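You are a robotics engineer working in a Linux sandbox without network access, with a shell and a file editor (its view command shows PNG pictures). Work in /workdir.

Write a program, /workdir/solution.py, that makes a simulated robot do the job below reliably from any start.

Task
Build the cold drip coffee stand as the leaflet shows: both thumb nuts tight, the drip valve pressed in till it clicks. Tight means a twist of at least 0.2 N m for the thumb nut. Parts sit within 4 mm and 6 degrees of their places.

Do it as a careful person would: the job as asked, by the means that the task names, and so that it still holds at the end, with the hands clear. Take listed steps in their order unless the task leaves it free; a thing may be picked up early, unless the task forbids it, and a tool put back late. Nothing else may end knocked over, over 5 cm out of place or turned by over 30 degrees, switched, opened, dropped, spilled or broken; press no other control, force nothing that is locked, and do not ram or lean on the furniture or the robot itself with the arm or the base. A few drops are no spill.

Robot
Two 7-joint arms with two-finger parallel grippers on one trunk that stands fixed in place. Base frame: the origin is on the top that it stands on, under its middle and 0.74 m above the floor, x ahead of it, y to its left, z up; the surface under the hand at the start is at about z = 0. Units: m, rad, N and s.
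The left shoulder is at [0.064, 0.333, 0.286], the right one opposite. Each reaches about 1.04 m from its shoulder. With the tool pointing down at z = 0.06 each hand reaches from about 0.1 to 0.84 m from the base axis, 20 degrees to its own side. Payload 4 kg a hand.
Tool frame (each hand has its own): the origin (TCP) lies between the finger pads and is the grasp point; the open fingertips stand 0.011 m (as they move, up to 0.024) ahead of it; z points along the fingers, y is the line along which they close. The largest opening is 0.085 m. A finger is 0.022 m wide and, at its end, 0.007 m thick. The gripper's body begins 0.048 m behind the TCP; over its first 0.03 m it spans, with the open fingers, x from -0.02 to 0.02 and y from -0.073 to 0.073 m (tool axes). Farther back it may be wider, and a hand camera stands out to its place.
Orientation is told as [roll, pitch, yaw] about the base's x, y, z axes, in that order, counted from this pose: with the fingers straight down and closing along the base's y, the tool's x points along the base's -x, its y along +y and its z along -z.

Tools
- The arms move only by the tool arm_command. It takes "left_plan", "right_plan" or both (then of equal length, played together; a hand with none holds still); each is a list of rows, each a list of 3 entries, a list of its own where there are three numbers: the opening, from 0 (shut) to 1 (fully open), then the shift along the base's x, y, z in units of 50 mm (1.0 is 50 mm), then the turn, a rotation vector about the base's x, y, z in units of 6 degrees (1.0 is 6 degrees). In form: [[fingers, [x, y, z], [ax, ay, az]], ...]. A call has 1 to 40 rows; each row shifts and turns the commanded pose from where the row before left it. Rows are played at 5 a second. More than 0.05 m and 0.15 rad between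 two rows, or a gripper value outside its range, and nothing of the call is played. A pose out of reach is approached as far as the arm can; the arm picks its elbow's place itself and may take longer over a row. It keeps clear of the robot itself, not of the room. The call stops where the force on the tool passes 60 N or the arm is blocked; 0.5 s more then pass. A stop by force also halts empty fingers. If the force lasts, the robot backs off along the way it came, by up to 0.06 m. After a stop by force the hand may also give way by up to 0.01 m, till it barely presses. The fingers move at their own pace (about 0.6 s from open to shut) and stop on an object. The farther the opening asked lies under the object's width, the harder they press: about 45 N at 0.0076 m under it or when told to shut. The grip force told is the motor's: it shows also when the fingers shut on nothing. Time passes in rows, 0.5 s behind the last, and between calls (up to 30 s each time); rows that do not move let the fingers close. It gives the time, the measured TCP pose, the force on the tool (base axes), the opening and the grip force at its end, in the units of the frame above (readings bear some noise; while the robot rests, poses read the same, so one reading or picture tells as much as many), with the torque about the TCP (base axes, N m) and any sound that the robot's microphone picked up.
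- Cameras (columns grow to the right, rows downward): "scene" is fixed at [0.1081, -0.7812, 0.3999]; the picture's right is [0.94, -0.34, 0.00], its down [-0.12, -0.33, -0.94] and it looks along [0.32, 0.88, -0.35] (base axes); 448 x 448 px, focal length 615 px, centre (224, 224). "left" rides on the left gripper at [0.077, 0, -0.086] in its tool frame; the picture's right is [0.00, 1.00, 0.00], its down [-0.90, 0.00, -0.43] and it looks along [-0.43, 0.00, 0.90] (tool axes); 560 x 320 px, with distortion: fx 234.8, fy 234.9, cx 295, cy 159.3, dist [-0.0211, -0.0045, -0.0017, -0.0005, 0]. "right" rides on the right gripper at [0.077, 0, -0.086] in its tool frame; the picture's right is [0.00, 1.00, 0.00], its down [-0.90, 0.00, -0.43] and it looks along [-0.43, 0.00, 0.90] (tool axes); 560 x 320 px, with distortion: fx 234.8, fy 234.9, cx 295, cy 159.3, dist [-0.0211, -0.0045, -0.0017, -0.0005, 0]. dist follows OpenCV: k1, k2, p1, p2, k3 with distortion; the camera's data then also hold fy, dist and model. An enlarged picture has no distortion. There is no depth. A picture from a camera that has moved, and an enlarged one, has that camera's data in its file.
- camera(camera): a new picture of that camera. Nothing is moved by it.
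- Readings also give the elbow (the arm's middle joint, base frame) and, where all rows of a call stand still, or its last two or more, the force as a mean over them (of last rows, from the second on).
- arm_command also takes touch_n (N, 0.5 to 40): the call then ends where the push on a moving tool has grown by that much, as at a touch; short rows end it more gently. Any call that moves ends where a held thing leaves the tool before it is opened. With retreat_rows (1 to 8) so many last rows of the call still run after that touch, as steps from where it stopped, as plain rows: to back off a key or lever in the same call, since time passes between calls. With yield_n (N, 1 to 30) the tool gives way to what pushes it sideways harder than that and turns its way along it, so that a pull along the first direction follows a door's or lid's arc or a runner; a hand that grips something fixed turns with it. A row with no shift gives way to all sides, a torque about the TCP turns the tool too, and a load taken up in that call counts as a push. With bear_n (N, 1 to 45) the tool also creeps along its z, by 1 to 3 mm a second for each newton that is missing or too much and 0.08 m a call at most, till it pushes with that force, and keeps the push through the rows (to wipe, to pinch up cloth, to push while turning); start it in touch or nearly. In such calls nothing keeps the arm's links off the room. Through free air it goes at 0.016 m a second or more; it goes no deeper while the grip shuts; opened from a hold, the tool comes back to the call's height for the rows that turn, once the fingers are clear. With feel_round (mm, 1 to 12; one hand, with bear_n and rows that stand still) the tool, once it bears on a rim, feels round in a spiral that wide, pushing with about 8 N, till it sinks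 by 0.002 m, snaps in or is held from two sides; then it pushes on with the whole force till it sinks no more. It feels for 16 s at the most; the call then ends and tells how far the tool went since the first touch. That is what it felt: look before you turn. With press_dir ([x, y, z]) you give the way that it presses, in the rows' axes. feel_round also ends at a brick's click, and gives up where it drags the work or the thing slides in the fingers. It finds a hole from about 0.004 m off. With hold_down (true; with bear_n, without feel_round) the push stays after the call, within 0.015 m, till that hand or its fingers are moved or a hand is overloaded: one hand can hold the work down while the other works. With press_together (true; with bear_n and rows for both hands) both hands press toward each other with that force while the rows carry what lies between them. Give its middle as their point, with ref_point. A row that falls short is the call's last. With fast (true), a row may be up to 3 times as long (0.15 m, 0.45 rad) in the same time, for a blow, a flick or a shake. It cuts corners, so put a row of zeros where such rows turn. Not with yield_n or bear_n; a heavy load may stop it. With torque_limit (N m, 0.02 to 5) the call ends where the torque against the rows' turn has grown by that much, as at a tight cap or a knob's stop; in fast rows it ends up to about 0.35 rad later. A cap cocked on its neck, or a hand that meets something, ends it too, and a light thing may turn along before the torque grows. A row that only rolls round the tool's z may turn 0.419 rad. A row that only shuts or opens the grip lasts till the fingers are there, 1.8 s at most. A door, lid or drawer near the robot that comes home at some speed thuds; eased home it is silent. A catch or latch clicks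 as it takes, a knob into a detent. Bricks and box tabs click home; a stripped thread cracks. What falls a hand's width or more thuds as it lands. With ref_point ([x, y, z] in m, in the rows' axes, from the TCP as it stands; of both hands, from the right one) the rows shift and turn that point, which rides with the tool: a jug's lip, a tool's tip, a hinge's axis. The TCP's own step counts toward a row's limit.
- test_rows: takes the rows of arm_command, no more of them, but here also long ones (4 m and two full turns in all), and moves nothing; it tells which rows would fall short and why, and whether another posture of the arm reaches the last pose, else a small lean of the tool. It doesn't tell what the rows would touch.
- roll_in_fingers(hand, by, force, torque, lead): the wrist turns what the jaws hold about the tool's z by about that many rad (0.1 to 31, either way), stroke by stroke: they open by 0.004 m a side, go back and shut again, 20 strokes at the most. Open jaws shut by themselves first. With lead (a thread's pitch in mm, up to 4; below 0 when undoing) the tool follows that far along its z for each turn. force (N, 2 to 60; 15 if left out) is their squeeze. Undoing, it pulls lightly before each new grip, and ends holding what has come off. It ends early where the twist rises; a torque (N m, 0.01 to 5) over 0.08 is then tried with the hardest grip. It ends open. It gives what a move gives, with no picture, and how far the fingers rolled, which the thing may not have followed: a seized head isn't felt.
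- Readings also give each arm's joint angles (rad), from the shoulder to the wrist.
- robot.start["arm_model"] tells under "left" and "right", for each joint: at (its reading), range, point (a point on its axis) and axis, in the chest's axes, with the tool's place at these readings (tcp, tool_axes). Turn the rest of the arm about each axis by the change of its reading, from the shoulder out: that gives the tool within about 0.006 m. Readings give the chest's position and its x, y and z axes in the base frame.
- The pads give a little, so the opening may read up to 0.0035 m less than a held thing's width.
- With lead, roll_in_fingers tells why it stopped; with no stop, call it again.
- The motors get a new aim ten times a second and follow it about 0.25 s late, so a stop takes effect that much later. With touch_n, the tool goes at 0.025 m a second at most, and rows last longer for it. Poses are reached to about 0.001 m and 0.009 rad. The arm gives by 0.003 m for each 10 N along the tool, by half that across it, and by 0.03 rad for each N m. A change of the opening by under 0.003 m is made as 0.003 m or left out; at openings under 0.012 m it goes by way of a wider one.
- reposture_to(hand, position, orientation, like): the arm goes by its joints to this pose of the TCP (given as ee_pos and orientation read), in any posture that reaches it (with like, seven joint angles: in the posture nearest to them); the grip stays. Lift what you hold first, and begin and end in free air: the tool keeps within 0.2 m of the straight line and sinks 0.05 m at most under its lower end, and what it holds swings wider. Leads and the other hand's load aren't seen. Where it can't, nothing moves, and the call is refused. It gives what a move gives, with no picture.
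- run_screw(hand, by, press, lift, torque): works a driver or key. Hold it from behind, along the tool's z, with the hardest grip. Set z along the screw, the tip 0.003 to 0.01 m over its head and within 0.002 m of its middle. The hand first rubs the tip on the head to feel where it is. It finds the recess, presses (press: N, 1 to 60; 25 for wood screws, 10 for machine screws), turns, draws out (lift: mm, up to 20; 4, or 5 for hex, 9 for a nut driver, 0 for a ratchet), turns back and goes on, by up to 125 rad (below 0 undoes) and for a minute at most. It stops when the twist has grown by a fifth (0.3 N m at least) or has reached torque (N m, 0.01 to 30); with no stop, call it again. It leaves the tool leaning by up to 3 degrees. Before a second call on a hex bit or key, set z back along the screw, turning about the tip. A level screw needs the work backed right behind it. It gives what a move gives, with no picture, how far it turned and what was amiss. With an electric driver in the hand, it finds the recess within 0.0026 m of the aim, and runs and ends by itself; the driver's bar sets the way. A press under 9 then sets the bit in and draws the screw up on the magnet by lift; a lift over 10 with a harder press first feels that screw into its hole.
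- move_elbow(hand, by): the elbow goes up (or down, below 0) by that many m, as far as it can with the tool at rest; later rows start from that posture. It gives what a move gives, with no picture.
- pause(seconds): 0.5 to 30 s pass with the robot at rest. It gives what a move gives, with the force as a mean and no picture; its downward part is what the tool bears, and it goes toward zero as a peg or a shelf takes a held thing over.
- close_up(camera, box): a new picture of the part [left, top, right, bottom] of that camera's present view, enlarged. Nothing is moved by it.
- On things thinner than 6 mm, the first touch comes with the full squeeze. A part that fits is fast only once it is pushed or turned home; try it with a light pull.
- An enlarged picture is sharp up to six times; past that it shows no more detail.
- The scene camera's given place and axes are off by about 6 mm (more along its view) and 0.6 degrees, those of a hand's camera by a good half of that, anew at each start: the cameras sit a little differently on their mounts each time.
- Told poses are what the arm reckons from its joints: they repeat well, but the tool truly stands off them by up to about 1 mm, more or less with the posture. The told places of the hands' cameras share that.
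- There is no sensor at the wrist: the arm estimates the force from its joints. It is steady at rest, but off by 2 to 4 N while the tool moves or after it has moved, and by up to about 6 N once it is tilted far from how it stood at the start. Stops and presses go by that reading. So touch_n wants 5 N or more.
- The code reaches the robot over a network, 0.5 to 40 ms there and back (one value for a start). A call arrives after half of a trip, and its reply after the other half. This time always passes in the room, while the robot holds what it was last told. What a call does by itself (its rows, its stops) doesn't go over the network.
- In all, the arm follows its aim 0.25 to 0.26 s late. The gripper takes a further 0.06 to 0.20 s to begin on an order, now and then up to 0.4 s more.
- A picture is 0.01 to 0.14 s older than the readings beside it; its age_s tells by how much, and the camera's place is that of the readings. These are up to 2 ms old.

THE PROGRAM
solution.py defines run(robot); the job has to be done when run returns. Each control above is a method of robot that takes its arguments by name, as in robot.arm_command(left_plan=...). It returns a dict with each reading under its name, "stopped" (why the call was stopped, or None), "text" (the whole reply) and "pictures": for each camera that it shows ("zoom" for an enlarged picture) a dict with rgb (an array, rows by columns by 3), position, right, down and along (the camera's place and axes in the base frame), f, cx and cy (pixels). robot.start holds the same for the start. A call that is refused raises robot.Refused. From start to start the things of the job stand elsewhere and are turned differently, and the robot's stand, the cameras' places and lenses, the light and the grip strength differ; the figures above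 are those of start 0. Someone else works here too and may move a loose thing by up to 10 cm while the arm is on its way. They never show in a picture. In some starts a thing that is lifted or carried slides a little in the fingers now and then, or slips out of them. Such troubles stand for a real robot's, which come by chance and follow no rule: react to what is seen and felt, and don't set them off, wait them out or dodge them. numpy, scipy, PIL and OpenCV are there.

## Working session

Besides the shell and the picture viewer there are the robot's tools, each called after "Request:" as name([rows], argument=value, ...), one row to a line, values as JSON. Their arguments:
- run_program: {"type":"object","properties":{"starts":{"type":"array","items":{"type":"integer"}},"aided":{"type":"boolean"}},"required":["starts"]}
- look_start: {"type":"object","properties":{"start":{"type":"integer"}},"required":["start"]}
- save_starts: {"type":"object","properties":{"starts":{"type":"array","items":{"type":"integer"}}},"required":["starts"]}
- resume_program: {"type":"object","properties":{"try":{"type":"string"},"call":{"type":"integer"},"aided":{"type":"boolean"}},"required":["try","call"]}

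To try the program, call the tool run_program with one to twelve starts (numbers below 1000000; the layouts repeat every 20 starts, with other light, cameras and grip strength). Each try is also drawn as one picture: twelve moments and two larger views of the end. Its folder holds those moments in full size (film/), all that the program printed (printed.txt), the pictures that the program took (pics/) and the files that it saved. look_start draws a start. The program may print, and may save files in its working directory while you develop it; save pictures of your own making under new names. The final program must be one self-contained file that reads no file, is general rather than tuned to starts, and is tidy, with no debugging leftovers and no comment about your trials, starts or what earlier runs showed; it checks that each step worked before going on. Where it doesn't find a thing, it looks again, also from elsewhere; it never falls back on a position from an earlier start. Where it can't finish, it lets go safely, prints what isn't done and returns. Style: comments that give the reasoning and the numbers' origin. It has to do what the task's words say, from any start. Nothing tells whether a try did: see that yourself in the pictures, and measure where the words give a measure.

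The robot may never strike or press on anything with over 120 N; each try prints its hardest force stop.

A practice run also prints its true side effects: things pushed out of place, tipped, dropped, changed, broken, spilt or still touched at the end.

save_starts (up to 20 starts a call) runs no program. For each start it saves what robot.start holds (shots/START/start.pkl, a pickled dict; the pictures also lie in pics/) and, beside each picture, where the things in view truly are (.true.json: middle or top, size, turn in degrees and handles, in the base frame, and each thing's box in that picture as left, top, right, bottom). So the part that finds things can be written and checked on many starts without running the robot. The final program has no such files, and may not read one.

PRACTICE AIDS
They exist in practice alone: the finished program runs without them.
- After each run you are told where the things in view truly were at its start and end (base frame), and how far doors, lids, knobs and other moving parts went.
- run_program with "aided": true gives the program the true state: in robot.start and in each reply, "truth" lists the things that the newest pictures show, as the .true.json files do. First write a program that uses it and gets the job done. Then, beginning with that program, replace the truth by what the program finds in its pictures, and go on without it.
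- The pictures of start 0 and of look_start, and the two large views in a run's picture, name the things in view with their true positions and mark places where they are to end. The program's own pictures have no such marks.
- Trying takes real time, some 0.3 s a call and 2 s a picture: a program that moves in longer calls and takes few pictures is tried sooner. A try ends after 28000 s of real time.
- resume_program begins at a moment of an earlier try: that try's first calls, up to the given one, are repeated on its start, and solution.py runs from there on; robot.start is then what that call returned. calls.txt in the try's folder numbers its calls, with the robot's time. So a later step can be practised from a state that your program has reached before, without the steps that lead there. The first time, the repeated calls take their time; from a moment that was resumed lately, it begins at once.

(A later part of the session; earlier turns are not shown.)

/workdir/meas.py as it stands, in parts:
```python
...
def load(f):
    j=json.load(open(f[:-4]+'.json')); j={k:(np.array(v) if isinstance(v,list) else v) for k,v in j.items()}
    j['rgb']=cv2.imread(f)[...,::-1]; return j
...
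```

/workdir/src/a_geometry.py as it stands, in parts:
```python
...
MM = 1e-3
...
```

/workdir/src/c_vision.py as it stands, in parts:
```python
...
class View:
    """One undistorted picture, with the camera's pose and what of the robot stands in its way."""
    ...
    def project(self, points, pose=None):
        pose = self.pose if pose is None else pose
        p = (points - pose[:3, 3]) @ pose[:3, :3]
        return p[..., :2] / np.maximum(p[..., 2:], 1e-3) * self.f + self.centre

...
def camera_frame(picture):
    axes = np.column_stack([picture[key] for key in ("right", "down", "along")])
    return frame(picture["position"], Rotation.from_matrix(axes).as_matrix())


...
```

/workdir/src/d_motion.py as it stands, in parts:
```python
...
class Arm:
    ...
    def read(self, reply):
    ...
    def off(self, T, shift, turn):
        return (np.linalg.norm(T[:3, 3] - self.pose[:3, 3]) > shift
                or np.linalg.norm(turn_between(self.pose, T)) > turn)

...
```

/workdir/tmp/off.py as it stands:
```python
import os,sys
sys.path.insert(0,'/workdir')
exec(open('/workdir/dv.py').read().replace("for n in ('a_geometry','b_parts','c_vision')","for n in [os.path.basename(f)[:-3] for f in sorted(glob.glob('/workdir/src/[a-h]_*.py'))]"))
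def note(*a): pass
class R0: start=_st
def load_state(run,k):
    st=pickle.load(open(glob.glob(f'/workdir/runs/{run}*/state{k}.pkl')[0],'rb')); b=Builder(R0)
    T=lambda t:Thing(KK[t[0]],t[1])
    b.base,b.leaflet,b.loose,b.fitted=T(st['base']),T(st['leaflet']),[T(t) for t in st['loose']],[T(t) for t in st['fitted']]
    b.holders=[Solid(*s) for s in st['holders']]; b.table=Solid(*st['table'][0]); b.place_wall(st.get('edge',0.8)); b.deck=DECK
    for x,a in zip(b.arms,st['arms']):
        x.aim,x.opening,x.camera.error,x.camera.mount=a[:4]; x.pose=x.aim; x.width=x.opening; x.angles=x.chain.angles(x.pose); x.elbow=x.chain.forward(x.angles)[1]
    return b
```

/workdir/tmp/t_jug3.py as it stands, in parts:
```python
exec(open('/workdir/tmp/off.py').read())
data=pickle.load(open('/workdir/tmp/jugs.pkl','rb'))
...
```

Request:
run_program(starts=[58,59,60,61,62,63,64,65,66,67,68,77], aided=true)

```text
start 58: the program ran to its end; ended at 896 s after 359 calls; force stops 0; side effects: none; picture: runs/032_start58/film.png
truly, at the start (base frame, m): stand base middle [0.356, 0.036, 0.132], turned -99.0 degrees; long sleeve middle [0.477, 0.361, 0.07], turned -89.0 degrees; short sleeve middle [0.48, 0.261, 0.053], turned -89.0 degrees; stand shelf middle [0.271, 0.294, 0.017], turned -74.0 degrees; long sleeve middle [0.478, 0.311, 0.07], turned -89.0 degrees; short sleeve middle [0.481, 0.211, 0.053], turned -89.0 degrees; stand shelf middle [0.357, 0.319, 0.017], turned -74.0 degrees; coffee jug middle [0.212, 0.14, 0.046], turned 96.0 degrees; grounds cup middle [0.39, -0.479, 0.034], turned 103.0 degrees; water tank middle [0.509, -0.007, 0.051], turned -29.0 degrees; steel filter middle [0.288, -0.137, 0.023], turned 177.0 degrees; cup lid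 middle [0.18, -0.362, 0.008], turned 126.0 degrees; tank lid middle [0.453, -0.263, 0.008], turned 166.0 degrees; thumb nut middle [0.501, 0.135, 0.007], turned -53.0 degrees; thumb nut middle [0.553, 0.305, 0.007], turned -111.0 degrees; drip valve middle [0.404, -0.17, 0.066], turned -87.0 degrees
truly, at the end (base frame, m): stand base middle [0.356, 0.036, 0.132], turned -99.0 degrees; long sleeve middle [0.477, 0.361, 0.07], turned -89.0 degrees; short sleeve middle [0.208, 0.019, 0.043], turned -127.0 degrees; stand shelf middle [0.601, -0.333, 0.005], turned 3.0 degrees; long sleeve middle [0.478, 0.311, 0.07], turned -89.0 degrees; short sleeve middle [0.481, 0.211, 0.053], turned -89.0 degrees; stand shelf middle [0.357, 0.319, 0.017], turned -74.0 degrees; coffee jug middle [0.212, 0.14, 0.046], turned 96.0 degrees; grounds cup middle [0.2, -0.082, 0.034], turned 158.0 degrees; water tank middle [0.509, -0.007, 0.051], turned -29.0 degrees; steel filter middle [0.288, -0.137, 0.023], turned 177.0 degrees; cup lid middle [0.18, -0.362, 0.008], turned 126.0 degrees; tank lid middle [0.453, -0.263, 0.008], turned 166.0 degrees; thumb nut middle [0.501, 0.135, 0.007], turned -53.0 degrees; thumb nut middle [0.553, 0.305, 0.007], turned -111.0 degrees; drip valve middle [0.404, -0.17, 0.066], turned -87.0 degrees
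edge 0.802
  short sleeve [208.0, 20.0, 42.0] 0 true [([208.0, 19.0, 43.0], 0)]
  grounds cup [185.0, -25.0, 28.0] 90 true [([186.0, -25.0, 28.0], 90)]
  grounds cup [260.0, -260.0, 27.0] 90 true [([261.0, -267.0, 28.0], 90)]
Looking again, since the grounds cup is not where it was.
  grounds cup [261.0, -267.0, 27.0] 90 true [([261.0, -267.0, 28.0], 90)]
  grounds cup [320.0, -300.0, 27.0] 90 true [([320.0, -304.0, 27.0], 90)]
  grounds cup [200.0, -80.0, 34.0] 0 true [([200.0, -82.0, 34.0], 0)]
  shelf [602.0, -333.0, 5.0] 0 true [([601.0, -333.0, 5.0], 0)]

start 59: the program ran to its end; ended at 781 s after 316 calls; force stops 0; side effects: none; picture: runs/032_start59/film.png
truly, at the start (base frame, m): stand base middle [0.387, 0.137, 0.132], turned -166.0 degrees; long sleeve middle [0.49, 0.434, 0.07], turned -93.0 degrees; short sleeve middle [0.484, 0.334, 0.053], turned -93.0 degrees; stand shelf middle [0.214, 0.389, 0.017], turned -100.0 degrees; long sleeve middle [0.487, 0.384, 0.07], turned -93.0 degrees; short sleeve middle [0.481, 0.284, 0.053], turned -93.0 degrees; stand shelf middle [0.302, 0.373, 0.017], turned -100.0 degrees; coffee jug middle [0.335, -0.121, 0.046], turned -11.0 degrees; grounds cup middle [0.119, -0.02, 0.034], turned 132.0 degrees; water tank middle [0.26, -0.297, 0.051], turned -14.0 degrees; steel filter middle [0.534, -0.274, 0.023], turned -23.0 degrees; cup lid middle [0.453, -0.166, 0.008], turned -61.0 degrees; tank lid middle [0.413, -0.01, 0.008], turned -63.0 degrees; thumb nut middle [0.204, 0.572, 0.007], turned -147.0 degrees; thumb nut middle [0.565, 0.443, 0.007], turned 39.0 degrees; drip valve middle [0.5, -0.047, 0.066], turned -90.0 degrees
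truly, at the end (base frame, m): stand base middle [0.387, 0.137, 0.132], turned -166.0 degrees; long sleeve middle [0.243, 0.042, 0.06], turned 29.0 degrees; short sleeve middle [0.299, -0.02, 0.043], turned 97.0 degrees; stand shelf middle [0.214, 0.389, 0.017], turned -100.0 degrees; long sleeve middle [0.487, 0.384, 0.07], turned -93.0 degrees; short sleeve middle [0.481, 0.284, 0.053], turned -93.0 degrees; stand shelf middle [0.302, 0.373, 0.017], turned -100.0 degrees; coffee jug middle [0.28, -0.12, 0.046], turned 125.0 degrees; grounds cup middle [0.119, -0.02, 0.034], turned 132.0 degrees; water tank middle [0.26, -0.297, 0.051], turned -14.0 degrees; steel filter middle [0.534, -0.274, 0.023], turned -23.0 degrees; cup lid middle [0.456, -0.167, 0.008], turned -64.0 degrees; tank lid middle [0.413, -0.01, 0.008], turned -63.0 degrees; thumb nut middle [0.204, 0.572, 0.007], turned -147.0 degrees; thumb nut middle [0.565, 0.443, 0.007], turned 39.0 degrees; drip valve middle [0.5, -0.047, 0.066], turned -90.0 degrees
edge 0.800
Looking again, since the short sleeve has slipped in the fingers.
  short sleeve [313.0, -72.0, 10.0] 90 true [([313.0, -72.0, 9.0], 90)]
  short sleeve [300.0, -20.0, 42.0] 0 true [([299.0, -20.0, 43.0], 180)]
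  long sleeve [243.0, 42.0, 60.0] 0 true [([243.0, 42.0, 60.0], 0)]
  jug [327.0, -158.0, 29.0] 90 true [([327.0, -158.0, 29.0], 90)]
  jug [280.0, -120.0, 46.0] 0 true [([280.0, -120.0, 46.0], 0)]

start 60: the program ran to its end; ended at 752 s after 318 calls; force stops 0; side effects: none; picture: runs/032_start60/film.png
truly, at the start (base frame, m): stand base middle [0.176, 0.121, 0.132], turned -128.0 degrees; long sleeve middle [0.587, 0.453, 0.07], turned -90.0 degrees; short sleeve middle [0.586, 0.353, 0.053], turned -90.0 degrees; stand shelf middle [0.395, 0.323, 0.017], turned -70.0 degrees; long sleeve middle [0.586, 0.403, 0.07], turned -90.0 degrees; short sleeve middle [0.586, 0.303, 0.053], turned -90.0 degrees; stand shelf middle [0.48, 0.353, 0.017], turned -70.0 degrees; coffee jug middle [0.462, 0.129, 0.046], turned 176.0 degrees; grounds cup middle [0.384, -0.002, 0.034], turned 121.0 degrees; water tank middle [0.445, -0.126, 0.051], turned 133.0 degrees; steel filter middle [0.345, 0.188, 0.023], turned 168.0 degrees; cup lid middle [0.465, -0.277, 0.008], turned 30.0 degrees; tank lid middle [0.294, -0.246, 0.008], turned -179.0 degrees; thumb nut middle [0.291, 0.389, 0.007], turned 1.0 degrees; thumb nut middle [0.33, 0.615, 0.007], turned 122.0 degrees; drip valve middle [0.488, -0.019, 0.066], turned -90.0 degrees
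truly, at the end (base frame, m): stand base middle [0.176, 0.121, 0.132], turned -128.0 degrees; long sleeve middle [0.587, 0.453, 0.07], turned -90.0 degrees; short sleeve middle [0.586, 0.353, 0.053], turned -90.0 degrees; stand shelf middle [0.206, -0.147, 0.005], turned -179.0 degrees; long sleeve middle [0.586, 0.403, 0.07], turned -90.0 degrees; short sleeve middle [0.586, 0.303, 0.053], turned -90.0 degrees; stand shelf middle [0.48, 0.353, 0.017], turned -70.0 degrees; coffee jug middle [0.462, 0.129, 0.046], turned 176.0 degrees; grounds cup middle [0.357, -0.02, 0.034], turned 135.0 degrees; water tank middle [0.445, -0.126, 0.051], turned 133.0 degrees; steel filter middle [0.345, 0.188, 0.023], turned 168.0 degrees; cup lid middle [0.465, -0.277, 0.008], turned 30.0 degrees; tank lid middle [0.294, -0.246, 0.008], turned -179.0 degrees; thumb nut middle [0.271, 0.06, 0.007], turned -82.0 degrees; thumb nut middle [0.33, 0.615, 0.007], turned 122.0 degrees; drip valve middle [0.488, -0.019, 0.066], turned -90.0 degrees
edge 0.797
  grounds cup [248.0, 139.0, 55.0] 180 true [([247.0, 140.0, 56.0], 180)]
  grounds cup [360.0, 40.0, 27.0] 90 true [([358.0, 39.0, 28.0], 90)]
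  grounds cup [360.0, -20.0, 34.0] 0 true [([357.0, -20.0, 34.0], 0)]
  thumb nut [271.0, 58.0, 9.0] 177 true [([271.0, 60.0, 7.0], 180)]
Looking again, since no righting.
  thumb nut [271.0, 57.0, 9.0] 177 true [([271.0, 60.0, 7.0], 180)]
FAILED thumb nut no righting
  shelf [206.0, -149.0, 7.0] 2 true [([206.0, -147.0, 5.0], 0)]

start 61: the program ran to its end; ended at 617 s after 254 calls; force stops 0; side effects: none; picture: runs/032_start61/film.png
truly, at the start (base frame, m): stand base middle [0.291, 0.04, 0.132], turned -2.0 degrees; long sleeve middle [0.49, 0.242, 0.07], turned -89.0 degrees; short sleeve middle [0.491, 0.142, 0.053], turned -89.0 degrees; stand shelf middle [0.308, 0.258, 0.017], turned -84.0 degrees; long sleeve middle [0.491, 0.192, 0.07], turned -89.0 degrees; short sleeve middle [0.492, 0.092, 0.053], turned -89.0 degrees; stand shelf middle [0.397, 0.268, 0.017], turned -84.0 degrees; coffee jug middle [0.31, -0.281, 0.046], turned -155.0 degrees; grounds cup middle [0.391, -0.083, 0.034], turned 45.0 degrees; water tank middle [0.163, -0.19, 0.051], turned -48.0 degrees; steel filter middle [0.506, -0.022, 0.023], turned -2.0 degrees; cup lid middle [0.515, -0.403, 0.008], turned -91.0 degrees; tank lid middle [0.429, -0.384, 0.008], turned 173.0 degrees; thumb nut middle [0.169, 0.179, 0.007], turned 63.0 degrees; thumb nut middle [0.624, 0.302, 0.007], turned 91.0 degrees; drip valve middle [0.513, -0.114, 0.066], turned -105.0 degrees
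truly, at the end (base frame, m): stand base middle [0.291, 0.04, 0.132], turned -2.0 degrees; long sleeve middle [0.49, 0.242, 0.07], turned -89.0 degrees; short sleeve middle [0.491, 0.142, 0.053], turned -89.0 degrees; stand shelf middle [0.308, 0.258, 0.017], turned -84.0 degrees; long sleeve middle [0.491, 0.192, 0.07], turned -89.0 degrees; short sleeve middle [0.38, -0.1, 0.043], turned -127.0 degrees; stand shelf middle [0.397, 0.268, 0.017], turned -84.0 degrees; coffee jug middle [0.31, -0.281, 0.046], turned -155.0 degrees; grounds cup middle [0.348, -0.057, 0.028], turned 7.0 degrees; water tank middle [0.163, -0.19, 0.051], turned -48.0 degrees; steel filter middle [0.29, -0.061, 0.023], turned -99.0 degrees; cup lid middle [0.515, -0.403, 0.008], turned -91.0 degrees; tank lid middle [0.429, -0.384, 0.008], turned 173.0 degrees; thumb nut middle [0.169, 0.179, 0.007], turned 63.0 degrees; thumb nut middle [0.624, 0.302, 0.007], turned 91.0 degrees; drip valve middle [0.513, -0.114, 0.066], turned -105.0 degrees
edge 0.800
  filter [291.0, -60.0, 22.0] 0 true [([290.0, -61.0, 23.0], 0)]
Looking again, since the grounds cup is not where it was.
FAILED grounds cup the grounds cup has slipped in the fingers
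  short sleeve [467.0, -80.0, 10.0] 90 true [([467.0, -79.0, 9.0], 90)]
  short sleeve [380.0, -100.0, 42.0] 0 true [([380.0, -100.0, 43.0], 180)]

start 62: the program ran to its end; ended at 546 s after 216 calls; force stops 0; side effects: none; picture: runs/032_start62/film.png
truly, at the start (base frame, m): stand base middle [0.321, -0.059, 0.132], turned -173.0 degrees; long sleeve middle [0.455, 0.357, 0.07], turned -83.0 degrees; short sleeve middle [0.466, 0.258, 0.053], turned -83.0 degrees; stand shelf middle [0.163, 0.209, 0.017], turned -99.0 degrees; long sleeve middle [0.46, 0.307, 0.07], turned -83.0 degrees; short sleeve middle [0.472, 0.208, 0.053], turned -83.0 degrees; stand shelf middle [0.252, 0.195, 0.017], turned -99.0 degrees; coffee jug middle [0.128, -0.109, 0.046], turned -111.0 degrees; grounds cup middle [0.239, -0.349, 0.034], turned 146.0 degrees; water tank middle [0.384, -0.192, 0.051], turned -21.0 degrees; steel filter middle [0.409, 0.064, 0.023], turned 10.0 degrees; cup lid middle [0.347, -0.402, 0.008], turned 154.0 degrees; tank lid middle [0.176, -0.468, 0.008], turned -9.0 degrees; thumb nut middle [0.206, 0.046, 0.007], turned -66.0 degrees; thumb nut middle [0.564, 0.345, 0.007], turned 109.0 degrees; drip valve middle [0.362, -0.288, 0.066], turned -83.0 degrees
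truly, at the end (base frame, m): stand base middle [0.321, -0.059, 0.132], turned -173.0 degrees; long sleeve middle [0.317, 0.061, 0.06], turned -125.0 degrees; short sleeve middle [0.429, 0.063, 0.043], turned 51.0 degrees; stand shelf middle [0.163, 0.209, 0.017], turned -99.0 degrees; long sleeve middle [0.46, 0.307, 0.07], turned -83.0 degrees; short sleeve middle [0.472, 0.208, 0.053], turned -83.0 degrees; stand shelf middle [0.252, 0.195, 0.017], turned -99.0 degrees; coffee jug middle [0.128, -0.109, 0.046], turned -111.0 degrees; grounds cup middle [0.239, -0.349, 0.034], turned 146.0 degrees; water tank middle [0.384, -0.192, 0.051], turned -21.0 degrees; steel filter middle [0.361, 0.112, 0.023], turned 19.0 degrees; cup lid middle [0.347, -0.402, 0.008], turned 154.0 degrees; tank lid middle [0.176, -0.468, 0.008], turned -9.0 degrees; thumb nut middle [0.206, 0.046, 0.007], turned -66.0 degrees; thumb nut middle [0.564, 0.345, 0.007], turned 109.0 degrees; drip valve middle [0.362, -0.288, 0.066], turned -83.0 degrees
edge 0.755
  long sleeve [317.0, 62.0, 60.0] 0 true [([317.0, 61.0, 60.0], 0)]
  filter [362.0, 113.0, 22.0] 0 true [([361.0, 112.0, 23.0], 0)]
  short sleeve [428.0, 63.0, 42.0] 0 true [([429.0, 63.0, 43.0], 0)]

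start 63: the program ran to its end; ended at 1083 s after 425 calls; force stops 0; side effects: none; picture: runs/032_start63/film.png
truly, at the start (base frame, m): stand base middle [0.199, -0.014, 0.132], turned -174.0 degrees; long sleeve middle [0.439, 0.443, 0.07], turned -76.0 degrees; short sleeve middle [0.463, 0.346, 0.053], turned -76.0 degrees; stand shelf middle [0.238, 0.394, 0.017], turned -67.0 degrees; long sleeve middle [0.451, 0.395, 0.07], turned -76.0 degrees; short sleeve middle [0.475, 0.298, 0.053], turned -76.0 degrees; stand shelf middle [0.321, 0.43, 0.017], turned -67.0 degrees; coffee jug middle [0.318, 0.106, 0.046], turned 54.0 degrees; grounds cup middle [0.28, 0.201, 0.034], turned -85.0 degrees; water tank middle [0.582, -0.146, 0.051], turned 30.0 degrees; steel filter middle [0.122, 0.161, 0.023], turned 101.0 degrees; cup lid middle [0.355, -0.293, 0.008], turned 51.0 degrees; tank lid middle [0.434, 0.014, 0.008], turned -176.0 degrees; thumb nut middle [0.455, 0.21, 0.007], turned -69.0 degrees; drip valve middle [0.43, -0.125, 0.066], turned -85.0 degrees; leaflet middle [0.635, 0.171, 0.133], turned -89.0 degrees
truly, at the end (base frame, m): stand base middle [0.199, -0.014, 0.132], turned -174.0 degrees; long sleeve middle [0.439, 0.443, 0.07], turned -76.0 degrees; short sleeve middle [0.463, 0.346, 0.053], turned -76.0 degrees; stand shelf middle [0.238, 0.394, 0.017], turned -67.0 degrees; long sleeve middle [0.451, 0.395, 0.07], turned -76.0 degrees; short sleeve middle [0.36, 0.039, 0.043], turned -63.0 degrees; stand shelf middle [0.321, 0.43, 0.017], turned -67.0 degrees; coffee jug middle [0.318, 0.106, 0.046], turned 54.0 degrees; grounds cup middle [0.28, 0.201, 0.034], turned -85.0 degrees; water tank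 middle [0.582, -0.146, 0.051], turned 30.0 degrees; steel filter middle [0.211, -0.093, 0.014], turned 85.0 degrees; cup lid middle [0.464, 0.09, 0.008], turned -139.0 degrees; tank lid middle [0.434, 0.014, 0.008], turned -176.0 degrees; thumb nut middle [0.455, 0.21, 0.007], turned -69.0 degrees; drip valve middle [0.43, -0.125, 0.066], turned -85.0 degrees; yellow lid middle [0.3, -0.728, 0.02], turned -90.0 degrees
edge 0.755
  cup lid [419.0, 85.0, 8.0] 179 true [([418.0, 84.0, 8.0], 180)]
  SLID cup lid 7.80
  SLID cup lid 7.02
  cup lid [460.0, 120.0, 28.0] 90 true [([464.0, 90.0, 8.0], 0)]
Looking again, since the cup lid is not where it was.
  cup lid [465.0, 91.0, 8.0] 0 true [([464.0, 90.0, 8.0], 0)]
  short sleeve [376.0, -87.0, 10.0] 90 true [([375.0, -88.0, 9.0], 90)]
  short sleeve [360.0, 40.0, 42.0] 0 true [([360.0, 39.0, 43.0], 180)]
Looking again, since the filter is nowhere to be seen.
FAILED filter the filter is nowhere to be seen

start 64: the program ran to its end; ended at 788 s after 309 calls; force stops 0; side effects: none; picture: runs/032_start64/film.png
truly, at the start (base frame, m): stand base middle [0.303, 0.05, 0.132], turned 128.0 degrees; long sleeve middle [0.501, 0.295, 0.07], turned -82.0 degrees; short sleeve middle [0.516, 0.196, 0.053], turned -82.0 degrees; stand shelf middle [0.2, 0.274, 0.017], turned -88.0 degrees; long sleeve middle [0.508, 0.245, 0.07], turned -82.0 degrees; short sleeve middle [0.523, 0.146, 0.053], turned -82.0 degrees; stand shelf middle [0.29, 0.277, 0.017], turned -88.0 degrees; coffee jug middle [0.446, -0.214, 0.046], turned -177.0 degrees; grounds cup middle [0.588, -0.418, 0.034], turned -112.0 degrees; water tank middle [0.509, -0.089, 0.051], turned 88.0 degrees; steel filter middle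 [0.503, 0.024, 0.023], turned 47.0 degrees; cup lid middle [0.247, -0.284, 0.008], turned -118.0 degrees; tank lid middle [0.441, -0.35, 0.008], turned 135.0 degrees; thumb nut middle [0.573, 0.498, 0.007], turned 93.0 degrees; thumb nut middle [0.622, 0.291, 0.007], turned -69.0 degrees; drip valve middle [0.529, -0.175, 0.066], turned -94.0 degrees
truly, at the end (base frame, m): stand base middle [0.303, 0.05, 0.132], turned 128.0 degrees; long sleeve middle [0.501, 0.295, 0.07], turned -82.0 degrees; short sleeve middle [0.516, 0.196, 0.053], turned -82.0 degrees; stand shelf middle [0.2, 0.274, 0.017], turned -88.0 degrees; long sleeve middle [0.508, 0.245, 0.07], turned -82.0 degrees; short sleeve middle [0.523, 0.146, 0.053], turned -82.0 degrees; stand shelf middle [0.29, 0.277, 0.017], turned -88.0 degrees; coffee jug middle [0.561, 0.416, 0.029], turned 97.0 degrees; grounds cup middle [0.588, -0.418, 0.034], turned -112.0 degrees; water tank middle [0.509, -0.089, 0.051], turned 88.0 degrees; steel filter middle [0.503, 0.024, 0.023], turned 47.0 degrees; cup lid middle [0.247, -0.284, 0.008], turned -118.0 degrees; tank lid middle [0.441, -0.35, 0.008], turned 135.0 degrees; thumb nut middle [0.573, 0.498, 0.007], turned 93.0 degrees; thumb nut middle [0.622, 0.291, 0.007], turned -69.0 degrees; drip valve middle [0.394, -0.028, 0.022], turned -150.0 degrees
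edge 0.802
Looking again, since the jug is not where it was.
Looking again, since the jug is nowhere to be seen.
FAILED jug the jug is nowhere to be seen
  drip valve [394.0, -28.0, 23.0] 101 true [([394.0, -28.0, 22.0], 101)]
ENDED AttributeError("'NoneType' object has no attribute 'arm'")

start 65: the program ran to its end; ended at 760 s after 290 calls; force stops 0; side effects: none; picture: runs/032_start65/film.png
truly, at the start (base frame, m): stand base middle [0.317, 0.018, 0.132], turned -27.0 degrees; long sleeve middle [0.395, 0.315, 0.07], turned -88.0 degrees; short sleeve middle [0.398, 0.215, 0.053], turned -88.0 degrees; stand shelf middle [0.161, 0.312, 0.017], turned -98.0 degrees; long sleeve middle [0.396, 0.265, 0.07], turned -88.0 degrees; short sleeve middle [0.399, 0.166, 0.053], turned -88.0 degrees; stand shelf middle [0.25, 0.3, 0.017], turned -98.0 degrees; coffee jug middle [0.127, -0.015, 0.046], turned -104.0 degrees; grounds cup middle [0.215, -0.342, 0.034], turned 70.0 degrees; steel filter middle [0.323, -0.28, 0.023], turned -143.0 degrees; cup lid middle [0.047, -0.214, 0.008], turned -171.0 degrees; tank lid middle [0.465, -0.346, 0.008], turned -36.0 degrees; thumb nut middle [0.497, 0.34, 0.007], turned -50.0 degrees; thumb nut middle [0.526, 0.398, 0.007], turned -7.0 degrees; drip valve middle [0.383, -0.149, 0.066], turned -101.0 degrees; valve holder middle [0.382, -0.148, 0.016], turned -101.0 degrees
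truly, at the end (base frame, m): stand base middle [0.317, 0.018, 0.132], turned -27.0 degrees; long sleeve middle [0.395, 0.315, 0.07], turned -88.0 degrees; short sleeve middle [0.398, 0.215, 0.053], turned -88.0 degrees; stand shelf middle [0.161, 0.312, 0.017], turned -98.0 degrees; long sleeve middle [0.396, 0.265, 0.07], turned -88.0 degrees; short sleeve middle [0.399, 0.166, 0.053], turned -88.0 degrees; stand shelf middle [0.25, 0.3, 0.017], turned -98.0 degrees; coffee jug middle [0.597, 0.244, 0.029], turned 62.0 degrees; grounds cup middle [0.215, -0.342, 0.034], turned 70.0 degrees; water tank middle [0.188, -0.155, 0.051], turned 169.0 degrees; steel filter middle [0.323, -0.28, 0.023], turned -143.0 degrees; cup lid middle [0.047, -0.214, 0.008], turned -171.0 degrees; tank lid middle [0.465, -0.346, 0.008], turned -36.0 degrees; thumb nut middle [0.286, -0.128, 0.007], turned -90.0 degrees; thumb nut middle [0.526, 0.398, 0.007], turned -7.0 degrees; drip valve middle [0.383, -0.149, 0.066], turned -101.0 degrees
edge 0.700
Looking again, since no pick.
FAILED shelf no pick
  thumb nut [286.0, -128.0, 7.0] 0 true [([286.0, -128.0, 7.0], 0)]
Looking again, since the jug is nowhere to be seen.
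FAILED jug the jug is nowhere to be seen

start 66: the program ran to its end; ended at 715 s after 298 calls; force stops 0; side effects: none; picture: runs/032_start66/film.png
truly, at the start (base frame, m): stand base middle [0.19, 0.083, 0.132], turned -73.0 degrees; long sleeve middle [0.495, 0.423, 0.07], turned -103.0 degrees; short sleeve middle [0.473, 0.325, 0.053], turned -103.0 degrees; stand shelf middle [0.254, 0.363, 0.017], turned -94.0 degrees; long sleeve middle [0.484, 0.374, 0.07], turned -103.0 degrees; short sleeve middle [0.462, 0.276, 0.053], turned -103.0 degrees; stand shelf middle [0.344, 0.357, 0.017], turned -94.0 degrees; coffee jug middle [0.417, 0.057, 0.046], turned 94.0 degrees; grounds cup middle [0.239, -0.145, 0.034], turned -80.0 degrees; water tank middle [0.335, -0.209, 0.051], turned -157.0 degrees; steel filter middle [0.469, 0.195, 0.023], turned -130.0 degrees; cup lid middle [0.193, -0.301, 0.008], turned 91.0 degrees; tank lid middle [0.498, -0.302, 0.008], turned -89.0 degrees; thumb nut middle [0.15, 0.23, 0.007], turned -48.0 degrees; thumb nut middle [0.493, 0.535, 0.007], turned 134.0 degrees; drip valve middle [0.429, -0.11, 0.066], turned -119.0 degrees
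truly, at the end (base frame, m): stand base middle [0.19, 0.083, 0.132], turned -73.0 degrees; long sleeve middle [0.339, 0.019, 0.06], turned -82.0 degrees; short sleeve middle [0.473, 0.325, 0.053], turned -103.0 degrees; stand shelf middle [0.254, 0.363, 0.017], turned -94.0 degrees; long sleeve middle [0.484, 0.374, 0.07], turned -103.0 degrees; short sleeve middle [0.306, 0.137, 0.009], turned 60.0 degrees; stand shelf middle [0.344, 0.357, 0.017], turned -94.0 degrees; coffee jug middle [0.417, 0.057, 0.046], turned 94.0 degrees; grounds cup middle [0.239, -0.145, 0.034], turned -80.0 degrees; water tank middle [0.335, -0.209, 0.051], turned -157.0 degrees; steel filter middle [0.469, 0.195, 0.023], turned -130.0 degrees; cup lid middle [0.193, -0.301, 0.008], turned 91.0 degrees; tank lid middle [0.498, -0.302, 0.008], turned -89.0 degrees; thumb nut middle [0.15, 0.23, 0.007], turned -48.0 degrees; thumb nut middle [0.493, 0.535, 0.007], turned 134.0 degrees; drip valve middle [0.321, -0.059, 0.008], turned -97.0 degrees
edge 0.757
  drip valve [249.0, -17.0, 8.0] 86 true [([249.0, -17.0, 8.0], 86)]
  held [340.7, 160.8, 169.4] 86.2 [([341.0, 160.0, 169.0], 86)]
  laid [320.0, -60.0, 8.0] [([321.0, -59.0, 8.0], 86)]
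  short sleeve [320.0, 80.0, 42.0] 0 true [([320.0, 79.0, 43.0], 0)]
  long sleeve [364.0, 78.0, 10.0] 90 true [([364.0, 77.0, 9.0], 90)]
  long sleeve [340.0, 20.0, 60.0] 0 true [([339.0, 19.0, 60.0], 0)]

start 67: the program ran to its end; ended at 680 s after 270 calls; force stops 0; side effects: none; picture: runs/032_start67/film.png
truly, at the start (base frame, m): stand base middle [0.305, 0.194, 0.132], turned -177.0 degrees; long sleeve middle [0.526, 0.42, 0.07], turned -58.0 degrees; short sleeve middle [0.579, 0.336, 0.053], turned -58.0 degrees; stand shelf middle [0.35, 0.388, 0.017], turned -89.0 degrees; long sleeve middle [0.553, 0.378, 0.07], turned -58.0 degrees; short sleeve middle [0.606, 0.294, 0.053], turned -58.0 degrees; stand shelf middle [0.44, 0.39, 0.017], turned -89.0 degrees; coffee jug middle [0.469, 0.104, 0.046], turned -60.0 degrees; grounds cup middle [0.472, -0.256, 0.034], turned 62.0 degrees; water tank middle [0.465, -0.16, 0.051], turned -101.0 degrees; steel filter middle [0.294, 0.043, 0.023], turned 16.0 degrees; cup lid middle [0.205, -0.081, 0.008], turned 110.0 degrees; tank lid middle [0.21, -0.259, 0.008], turned 38.0 degrees; thumb nut middle [0.511, 0.51, 0.007], turned -39.0 degrees; thumb nut middle [0.17, 0.401, 0.007], turned -22.0 degrees; drip valve middle [0.439, -0.071, 0.066], turned -108.0 degrees
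truly, at the end (base frame, m): stand base middle [0.305, 0.194, 0.132], turned -177.0 degrees; long sleeve middle [0.397, 0.004, 0.06], turned 64.0 degrees; short sleeve middle [0.58, 0.336, 0.053], turned -58.0 degrees; stand shelf middle [0.35, 0.388, 0.017], turned -89.0 degrees; long sleeve middle [0.553, 0.378, 0.07], turned -58.0 degrees; short sleeve middle [0.606, 0.294, 0.053], turned -58.0 degrees; stand shelf middle [0.44, 0.39, 0.017], turned -89.0 degrees; coffee jug middle [0.469, 0.104, 0.046], turned -60.0 degrees; grounds cup middle [0.472, -0.256, 0.034], turned 62.0 degrees; water tank middle [0.465, -0.16, 0.051], turned -101.0 degrees; steel filter middle [0.301, 0.024, 0.023], turned 12.0 degrees; cup lid middle [0.306, -0.115, 0.008], turned 107.0 degrees; tank lid middle [0.21, -0.259, 0.008], turned 38.0 degrees; thumb nut middle [0.511, 0.51, 0.007], turned -39.0 degrees; thumb nut middle [0.17, 0.401, 0.007], turned -22.0 degrees; drip valve middle [0.439, -0.071, 0.066], turned -108.0 degrees
edge 0.795
  long sleeve [397.0, 4.0, 60.0] 0 true [([397.0, 4.0, 60.0], 0)]
Looking again, since the filter is not where it was.
  filter [301.0, 23.0, 22.0] 0 true [([301.0, 24.0, 23.0], 0)]
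  cup lid [305.0, -116.0, 9.0] 0 true [([306.0, -115.0, 8.0], 0)]

start 68: the program ran to its end; ended at 614 s after 255 calls; force stops 0; side effects: none; picture: runs/032_start68/film.png
truly, at the start (base frame, m): stand base middle [0.394, 0.036, 0.132], turned 175.0 degrees; long sleeve middle [0.515, 0.381, 0.07], turned -97.0 degrees; short sleeve middle [0.502, 0.282, 0.053], turned -97.0 degrees; stand shelf middle [0.244, 0.287, 0.017], turned -125.0 degrees; long sleeve middle [0.509, 0.331, 0.07], turned -97.0 degrees; short sleeve middle [0.496, 0.232, 0.053], turned -97.0 degrees; stand shelf middle [0.318, 0.235, 0.017], turned -125.0 degrees; coffee jug middle [0.327, -0.094, 0.046], turned 138.0 degrees; grounds cup middle [0.331, -0.22, 0.034], turned 166.0 degrees; water tank middle [0.519, -0.244, 0.051], turned -34.0 degrees; steel filter middle [0.42, -0.149, 0.023], turned 90.0 degrees; cup lid middle [0.154, -0.192, 0.008], turned 147.0 degrees; tank lid middle [0.367, -0.407, 0.008], turned -171.0 degrees; thumb nut middle [0.409, 0.365, 0.007], turned 112.0 degrees; thumb nut middle [0.296, 0.46, 0.007], turned 110.0 degrees; drip valve middle [0.512, -0.119, 0.066], turned -103.0 degrees
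truly, at the end (base frame, m): stand base middle [0.394, 0.036, 0.132], turned 175.0 degrees; long sleeve middle [0.515, 0.381, 0.07], turned -97.0 degrees; short sleeve middle [0.502, 0.282, 0.053], turned -97.0 degrees; stand shelf middle [0.244, 0.287, 0.017], turned -125.0 degrees; long sleeve middle [0.509, 0.331, 0.07], turned -97.0 degrees; short sleeve middle [0.496, 0.232, 0.053], turned -97.0 degrees; stand shelf middle [0.318, 0.235, 0.017], turned -125.0 degrees; coffee jug middle [0.327, -0.094, 0.046], turned 138.0 degrees; grounds cup middle [0.146, -0.009, 0.034], turned 168.0 degrees; water tank middle [0.519, -0.244, 0.051], turned -34.0 degrees; steel filter middle [0.239, 0.08, 0.023], turned 28.0 degrees; cup lid middle [0.154, -0.192, 0.008], turned 147.0 degrees; tank lid middle [0.367, -0.407, 0.008], turned -171.0 degrees; thumb nut middle [0.409, 0.365, 0.007], turned 112.0 degrees; thumb nut middle [0.296, 0.46, 0.007], turned 110.0 degrees; drip valve middle [0.584, -0.359, 0.008], turned 0.0 degrees
edge 0.792
  filter [240.0, 79.0, 22.0] 0 true [([239.0, 80.0, 23.0], 0)]
  drip valve [431.0, -41.0, 21.0] 73 true [([431.0, -40.0, 20.0], 74)]
  held [350.6, 29.6, 351.3] 0.1 [([351.0, 30.0, 350.0], 1)]
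  laid [580.0, -360.0, 8.0] [([584.0, -359.0, 8.0], 86)]
  grounds cup [146.0, -10.0, 34.0] 0 true [([146.0, -9.0, 34.0], 0)]

start 77: the program ran to its end; ended at 667 s after 271 calls; force stops 0; side effects: none; picture: runs/032_start77/film.png
truly, at the start (base frame, m): stand base middle [0.166, 0.006, 0.132], turned 101.0 degrees; long sleeve middle [0.495, 0.274, 0.07], turned -96.0 degrees; short sleeve middle [0.485, 0.174, 0.053], turned -96.0 degrees; stand shelf middle [0.241, 0.312, 0.017], turned -104.0 degrees; long sleeve middle [0.49, 0.224, 0.07], turned -96.0 degrees; short sleeve middle [0.479, 0.125, 0.053], turned -96.0 degrees; stand shelf middle [0.329, 0.291, 0.017], turned -104.0 degrees; coffee jug middle [0.446, 0.029, 0.046], turned 92.0 degrees; grounds cup middle [0.342, -0.245, 0.034], turned 22.0 degrees; water tank middle [0.345, -0.385, 0.051], turned -52.0 degrees; steel filter middle [0.178, -0.154, 0.023], turned 92.0 degrees; cup lid middle [0.487, -0.265, 0.008], turned -59.0 degrees; thumb nut middle [0.378, 0.488, 0.007], turned 89.0 degrees; thumb nut middle [0.202, 0.464, 0.007], turned 110.0 degrees; drip valve middle [0.374, -0.155, 0.066], turned -86.0 degrees; peg holder middle [0.487, 0.199, 0.015], turned -96.0 degrees
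truly, at the end (base frame, m): stand base middle [0.166, 0.006, 0.132], turned 101.0 degrees; long sleeve middle [0.495, 0.274, 0.07], turned -96.0 degrees; short sleeve middle [0.485, 0.174, 0.053], turned -96.0 degrees; stand shelf middle [0.241, 0.312, 0.017], turned -104.0 degrees; long sleeve middle [0.49, 0.224, 0.07], turned -96.0 degrees; short sleeve middle [0.479, 0.125, 0.053], turned -96.0 degrees; stand shelf middle [0.329, 0.291, 0.017], turned -104.0 degrees; coffee jug middle [0.38, 0.02, 0.046], turned -113.0 degrees; grounds cup middle [0.342, -0.245, 0.034], turned 22.0 degrees; water tank middle [0.345, -0.385, 0.051], turned -52.0 degrees; steel filter middle [0.258, 0.11, 0.023], turned 13.0 degrees; cup lid middle [0.487, -0.265, 0.008], turned -59.0 degrees; tank lid middle [0.231, -0.281, 0.008], turned -67.0 degrees; thumb nut middle [0.378, 0.488, 0.007], turned 89.0 degrees; thumb nut middle [0.365, 0.131, 0.007], turned 46.0 degrees; drip valve middle [0.374, -0.155, 0.066], turned -86.0 degrees
edge 0.750
  jug [322.0, 142.0, 31.0] 90 true [([322.0, 142.0, 29.0], 90)]
Looking again, since the jug is not where it was.
  jug [321.0, 142.0, 31.0] 91 true [([322.0, 142.0, 29.0], 90)]
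  SLID jug 2.54
  jug [380.0, 20.0, 46.0] 0 true [([380.0, 20.0, 46.0], 0)]
  filter [257.0, 111.0, 25.0] 0 true [([258.0, 110.0, 23.0], 0)]
  thumb nut [364.0, 130.0, 9.0] 2 true [([365.0, 131.0, 7.0], 0)]
```

```bash
cd /workdir; for s in 63 64 65; do echo "--- $s"; sed -n '/== state 100/,$p' runs/032_start$s/notes.txt | grep -v "posture\|repost\|elbow\|settle\|there\|lower\|TEXT" | cut -c1-150 | tail -n 32; done
```

```text
--- 63
  #17 recover short sleeve: sup 0.79 n 200 shift [ 0.4   0.61 -0.02] turn [-0.26 -0.11  0.73] views 2
  short sleeve [376.0, -87.0, 10.0] 90 true [([375.0, -88.0, 9.0], 90)]
[232] STEP short sleeve False right 60.00 1.00
  #19 locate short sleeve: sup 0.87 n 85 shift [0.34 0.02 0.  ] turn [ 0.    0.   -0.14] 
  #20 locate short sleeve: sup 0.69 n 86 shift [-0.24 -0.19  0.  ] turn [0.   0.   0.08] 
  grip 17.70 [ 0.3 -2.  -0.5]
  #21 held short sleeve: sup 0.96 n 57 shift [ 0.12  0.15 -1.32] turn [-0.  -0.2  0. ] 
  #22 held short sleeve: sup 0.95 n 57 shift [1.3  0.19 0.1 ] turn [-0.   -0.28 -0.  ] 
  #23 held short sleeve: sup 0.95 n 57 shift [1.31 0.14 0.1 ] turn [ 0.   -0.28 -0.  ] 
  short sleeve [360.0, 40.0, 42.0] 0 true [([360.0, 39.0, 43.0], 180)]
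== state 102 at call 263
  #24 locate filter: sup 0.75 n 165 shift [-0.48  1.34  0.  ] turn [0. 0. 0.] 
  #25 locate filter: sup 0.71 n 128 shift [-0.03 -0.02  0.  ] turn [0. 0. 0.] 
  grip 11.70 [-0.9 -0.6 -0.2]
  #26 held filter: sup 0.71 n 96 shift [ 0.19  0.33 -0.08] turn [ 0.   -0.03  0.  ] 
   SOUND heard thud
  follow 0.84 897 [-0.01 -0.01]
  detect filter [200.65 -87.78  13.46] 111.80 0.33
  #27 recover filter: sup 0.30 n 201 shift [-1.2  -0.58 -0.22] turn [0.18 0.02 1.23] views 2
  follow 0.82 1685 [0.04 0.01]
  detect filter [ 537.92 -500.79   12.86] 137.85 0.17
  follow 0.83 2286 [0.04 0.07]
  detect filter [ 194.87 -499.81   14.08] 137.49 0.17
[355] trouble the filter is nowhere to be seen
  follow 0.84 893 [-0.05 -0.03]
  detect filter [ 395.04 -503.24   19.84] 132.78 0.22
  follow 0.82 1676 [0.04 0.07]
  detect filter [ 541.04 -500.61   11.43] 134.87 0.19
  follow 0.83 2290 [0.06 0.12]
  detect filter [ 212.01 -499.79   13.8 ] 137.09 0.17
[424] trouble the filter is nowhere to be seen
FAILED filter the filter is nowhere to be seen
--- 64
  detect jug [ 732.02 -622.3    29.  ] 90.00 0.20
  follow 0.77 2728 [-0.1  0. ]
  detect jug [560.55 415.62  29.  ] 90.00 0.22
[261] trouble the jug is nowhere to be seen
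FAILED jug the jug is nowhere to be seen
== state 101 at call 262
  #8 locate drip valve: sup 0.62 n 113 shift [-0.28 -0.36  0.  ] turn [0. 0. 0.] 
  #9 locate drip valve: sup 0.67 n 117 shift [ 0.13 -0.11  0.  ] turn [0. 0. 0.] 
  grip 22.10 [-1.1  0.4  0.7]
  #10 held drip valve: sup 0.66 n 86 shift [-0.02  0.35  0.16] turn [0.   0.08 0.  ] 
   SOUND heard thud
  follow 0.76 1001 [-0.18  0.22]
  detect drip valve [393.94 -28.5   20.73] 100.42 0.47
  #11 recover drip valve: sup 0.75 n 236 shift [-0.31  0.46  2.84] turn [0.48 0.41 0.09] views 2
  drip valve [394.0, -28.0, 23.0] 101 true [([394.0, -28.0, 22.0], 101)]
Traceback (most recent call last):
  File "solution.py", line 2210, in run
    if PROBE: PROBE(b,robot)
              ~~~~~^^^^^^^^^
  File "solution.py", line 2252, in _drops
    try: b.persist(drop); b.persist(back)
                          ~~~~~~~~~^^^^^^
  File "solution.py", line 2105, in persist
    return work(*args)
  File "solution.py", line 2245, in back
    move=b.plan_toward([part],[standing(0.35,0.03,0.235)],True); b.pick(move); b.carry(move); b.in_hand(move.arm)
                                                                 ~~~~~~^^^^^^
  File "solution.py", line 1807, in pick
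    arm, hold, part = move.arm, move.hold, move.part
                      ^^^^^^^^
AttributeError: 'NoneType' object has no attribute 'arm'

--- 65
FAILED shelf no pick
== state 101 at call 91
  #1 locate thumb nut: sup 0.74 n 82 shift [ 0.25 -0.24  0.  ] turn [0. 0. 0.] 
  #2 locate thumb nut: sup 0.77 n 82 shift [ 0.19 -0.13  0.  ] turn [0. 0. 0.] 
  grip 26.70 [-0.8  0.7  0.6]
  #3 held thumb nut: sup 0.74 n 51 shift [-0.03  0.07  0.06] turn [-0. -0.  0.] 
   SOUND heard thud
  follow 0.80 982 [-0.07  0.09]
  detect thumb nut [ 286.46 -128.2     7.  ] 0.00 0.76
  #4 recover thumb nut: sup 0.81 n 168 shift [-0.45  0.44  0.  ] turn [0. 0. 0.] views 2
  thumb nut [286.0, -128.0, 7.0] 0 true [([286.0, -128.0, 7.0], 0)]
== state 102 at call 140
  #6 locate jug: sup 0.48 n 369 shift [0.86 0.02 0.  ] turn [0. 0. 0.] 
  #7 locate jug: sup 0.40 n 225 shift [ 0.19 -0.1   0.  ] turn [0. 0. 0.] 
  grip 58.00 [-0.2  0.5  1.3]
  #8 held jug: sup 0.45 n 201 shift [ 0.2  -0.15 -0.45] turn [0.   0.03 0.  ] 
   SOUND heard thud
  follow 0.79 976 [0.17 0.05]
  detect jug [113.94 353.22  29.  ] 90.00 0.19
  follow 0.77 2400 [-0.16 -0.25]
  detect jug [113.73 350.62  29.  ] 90.00 0.21
  follow 0.78 2961 [ 0.   -0.04]
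  detect jug [114.91 357.77  29.  ] 90.00 0.19
[224] trouble the jug is nowhere to be seen
  follow 0.79 970 [0.28 0.27]
  detect jug [659.07 171.6   29.  ] 90.00 0.19
  follow 0.78 2395 [-0.19 -0.05]
  detect jug [113.59 350.87  29.  ] 90.00 0.22
  follow 0.78 2947 [0.02 0.01]
  detect jug [113.89 353.    29.  ] 90.00 0.20
[289] trouble the jug is nowhere to be seen
FAILED jug the jug is nowhere to be seen
```

```bash
cd /workdir && for s in 63 64 65; do ls runs/032_start$s/pics | grep png | tail -n 3; tail -n 3 runs/032_start$s/calls.txt | cut -c1-200; done; cat runs/032_start65/pics/$(ls runs/032_start65/pics | grep json | tail -n 1) | head -c 900
```

```text
467_zoom.png
469_zoom.png
471_zoom.png
423 1049.2 s arm_command
424 1049.2 s close_up
425 1082.6 s arm_command
340_zoom.png
344_zoom.png
347_zoom.png
307 784.0 s arm_command
308 785.8 s move_elbow
309 787.9 s reposture_to
322_zoom.png
327_zoom.png
329_zoom.png
288 726.2 s arm_command
289 726.2 s close_up
290 759.9 s arm_command
{"position": [0.3799, -0.2888, 0.4754], "right": [-0.7663, 0.6426, 0.0002], "down": [0.6135, 0.7314, 0.2977], "along": [0.1911, 0.2283, -0.9547], "f": 318.4, "cx": 279.4, "cy": 223.7, "age_s": 0.117}
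```

```bash
cd /workdir && cat >> tmp/off.py <<'EOF'
def run_views(run,first,last,b=None):
    """wide views of a run's pictures between two calls, with calibrated poses"""
    import json
    d=glob.glob(f'/workdir/runs/{run}*')[0]; out=[]
    for fn in sorted(glob.glob(d+'/pics/*_zoom.json')):
        n=int(os.path.basename(fn).split('_')[0])
        if first<=n<=last:
            p=json.load(open(fn)); p['rgb']=cv2.imread(fn[:-4]+'png')[...,::-1]; out.append((n,p))
    return out
EOF
python3 - <<'EOF'
exec(open('/workdir/tmp/off.py').read())
import json
for run,tgt in (('032_start63',(211,-93,14)),('032_start64',(561,416,29)),('032_start65',(597,244,29))):
    ps=run_views(run,0,999)[-24:]; tiles=[]
    for n,p in ps:
        v=View(p,camera_frame(p),[]); uv=v.project(np.array([tgt])*MM)[0]
        if (uv>0).all() and (uv<v.size).all():
            t=cv2.getRectSubPix(p['rgb'][...,::-1].copy(),(110,110),tuple(uv.astype(float))); t=cv2.resize(t,(220,220),interpolation=cv2.INTER_CUBIC); cv2.putText(t,str(n),(2,14),0,0.5,(0,0,255)); tiles.append(t)
    print(run,len(tiles),ps[0][0])
    tiles=(tiles+[np.zeros((220,220,3),np.uint8)]*6)[:6]; cv2.imwrite(f'/workdir/tmp/row{run[-2:]}.png',np.hstack(tiles))
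cv2.imwrite('/workdir/tmp/m.png',np.vstack([cv2.imread(f'/workdir/tmp/row{k}.png') for k in (63,64,65)]))
EOF
```

```text
032_start63 11 399
032_start64 5 267
032_start65 9 257
```

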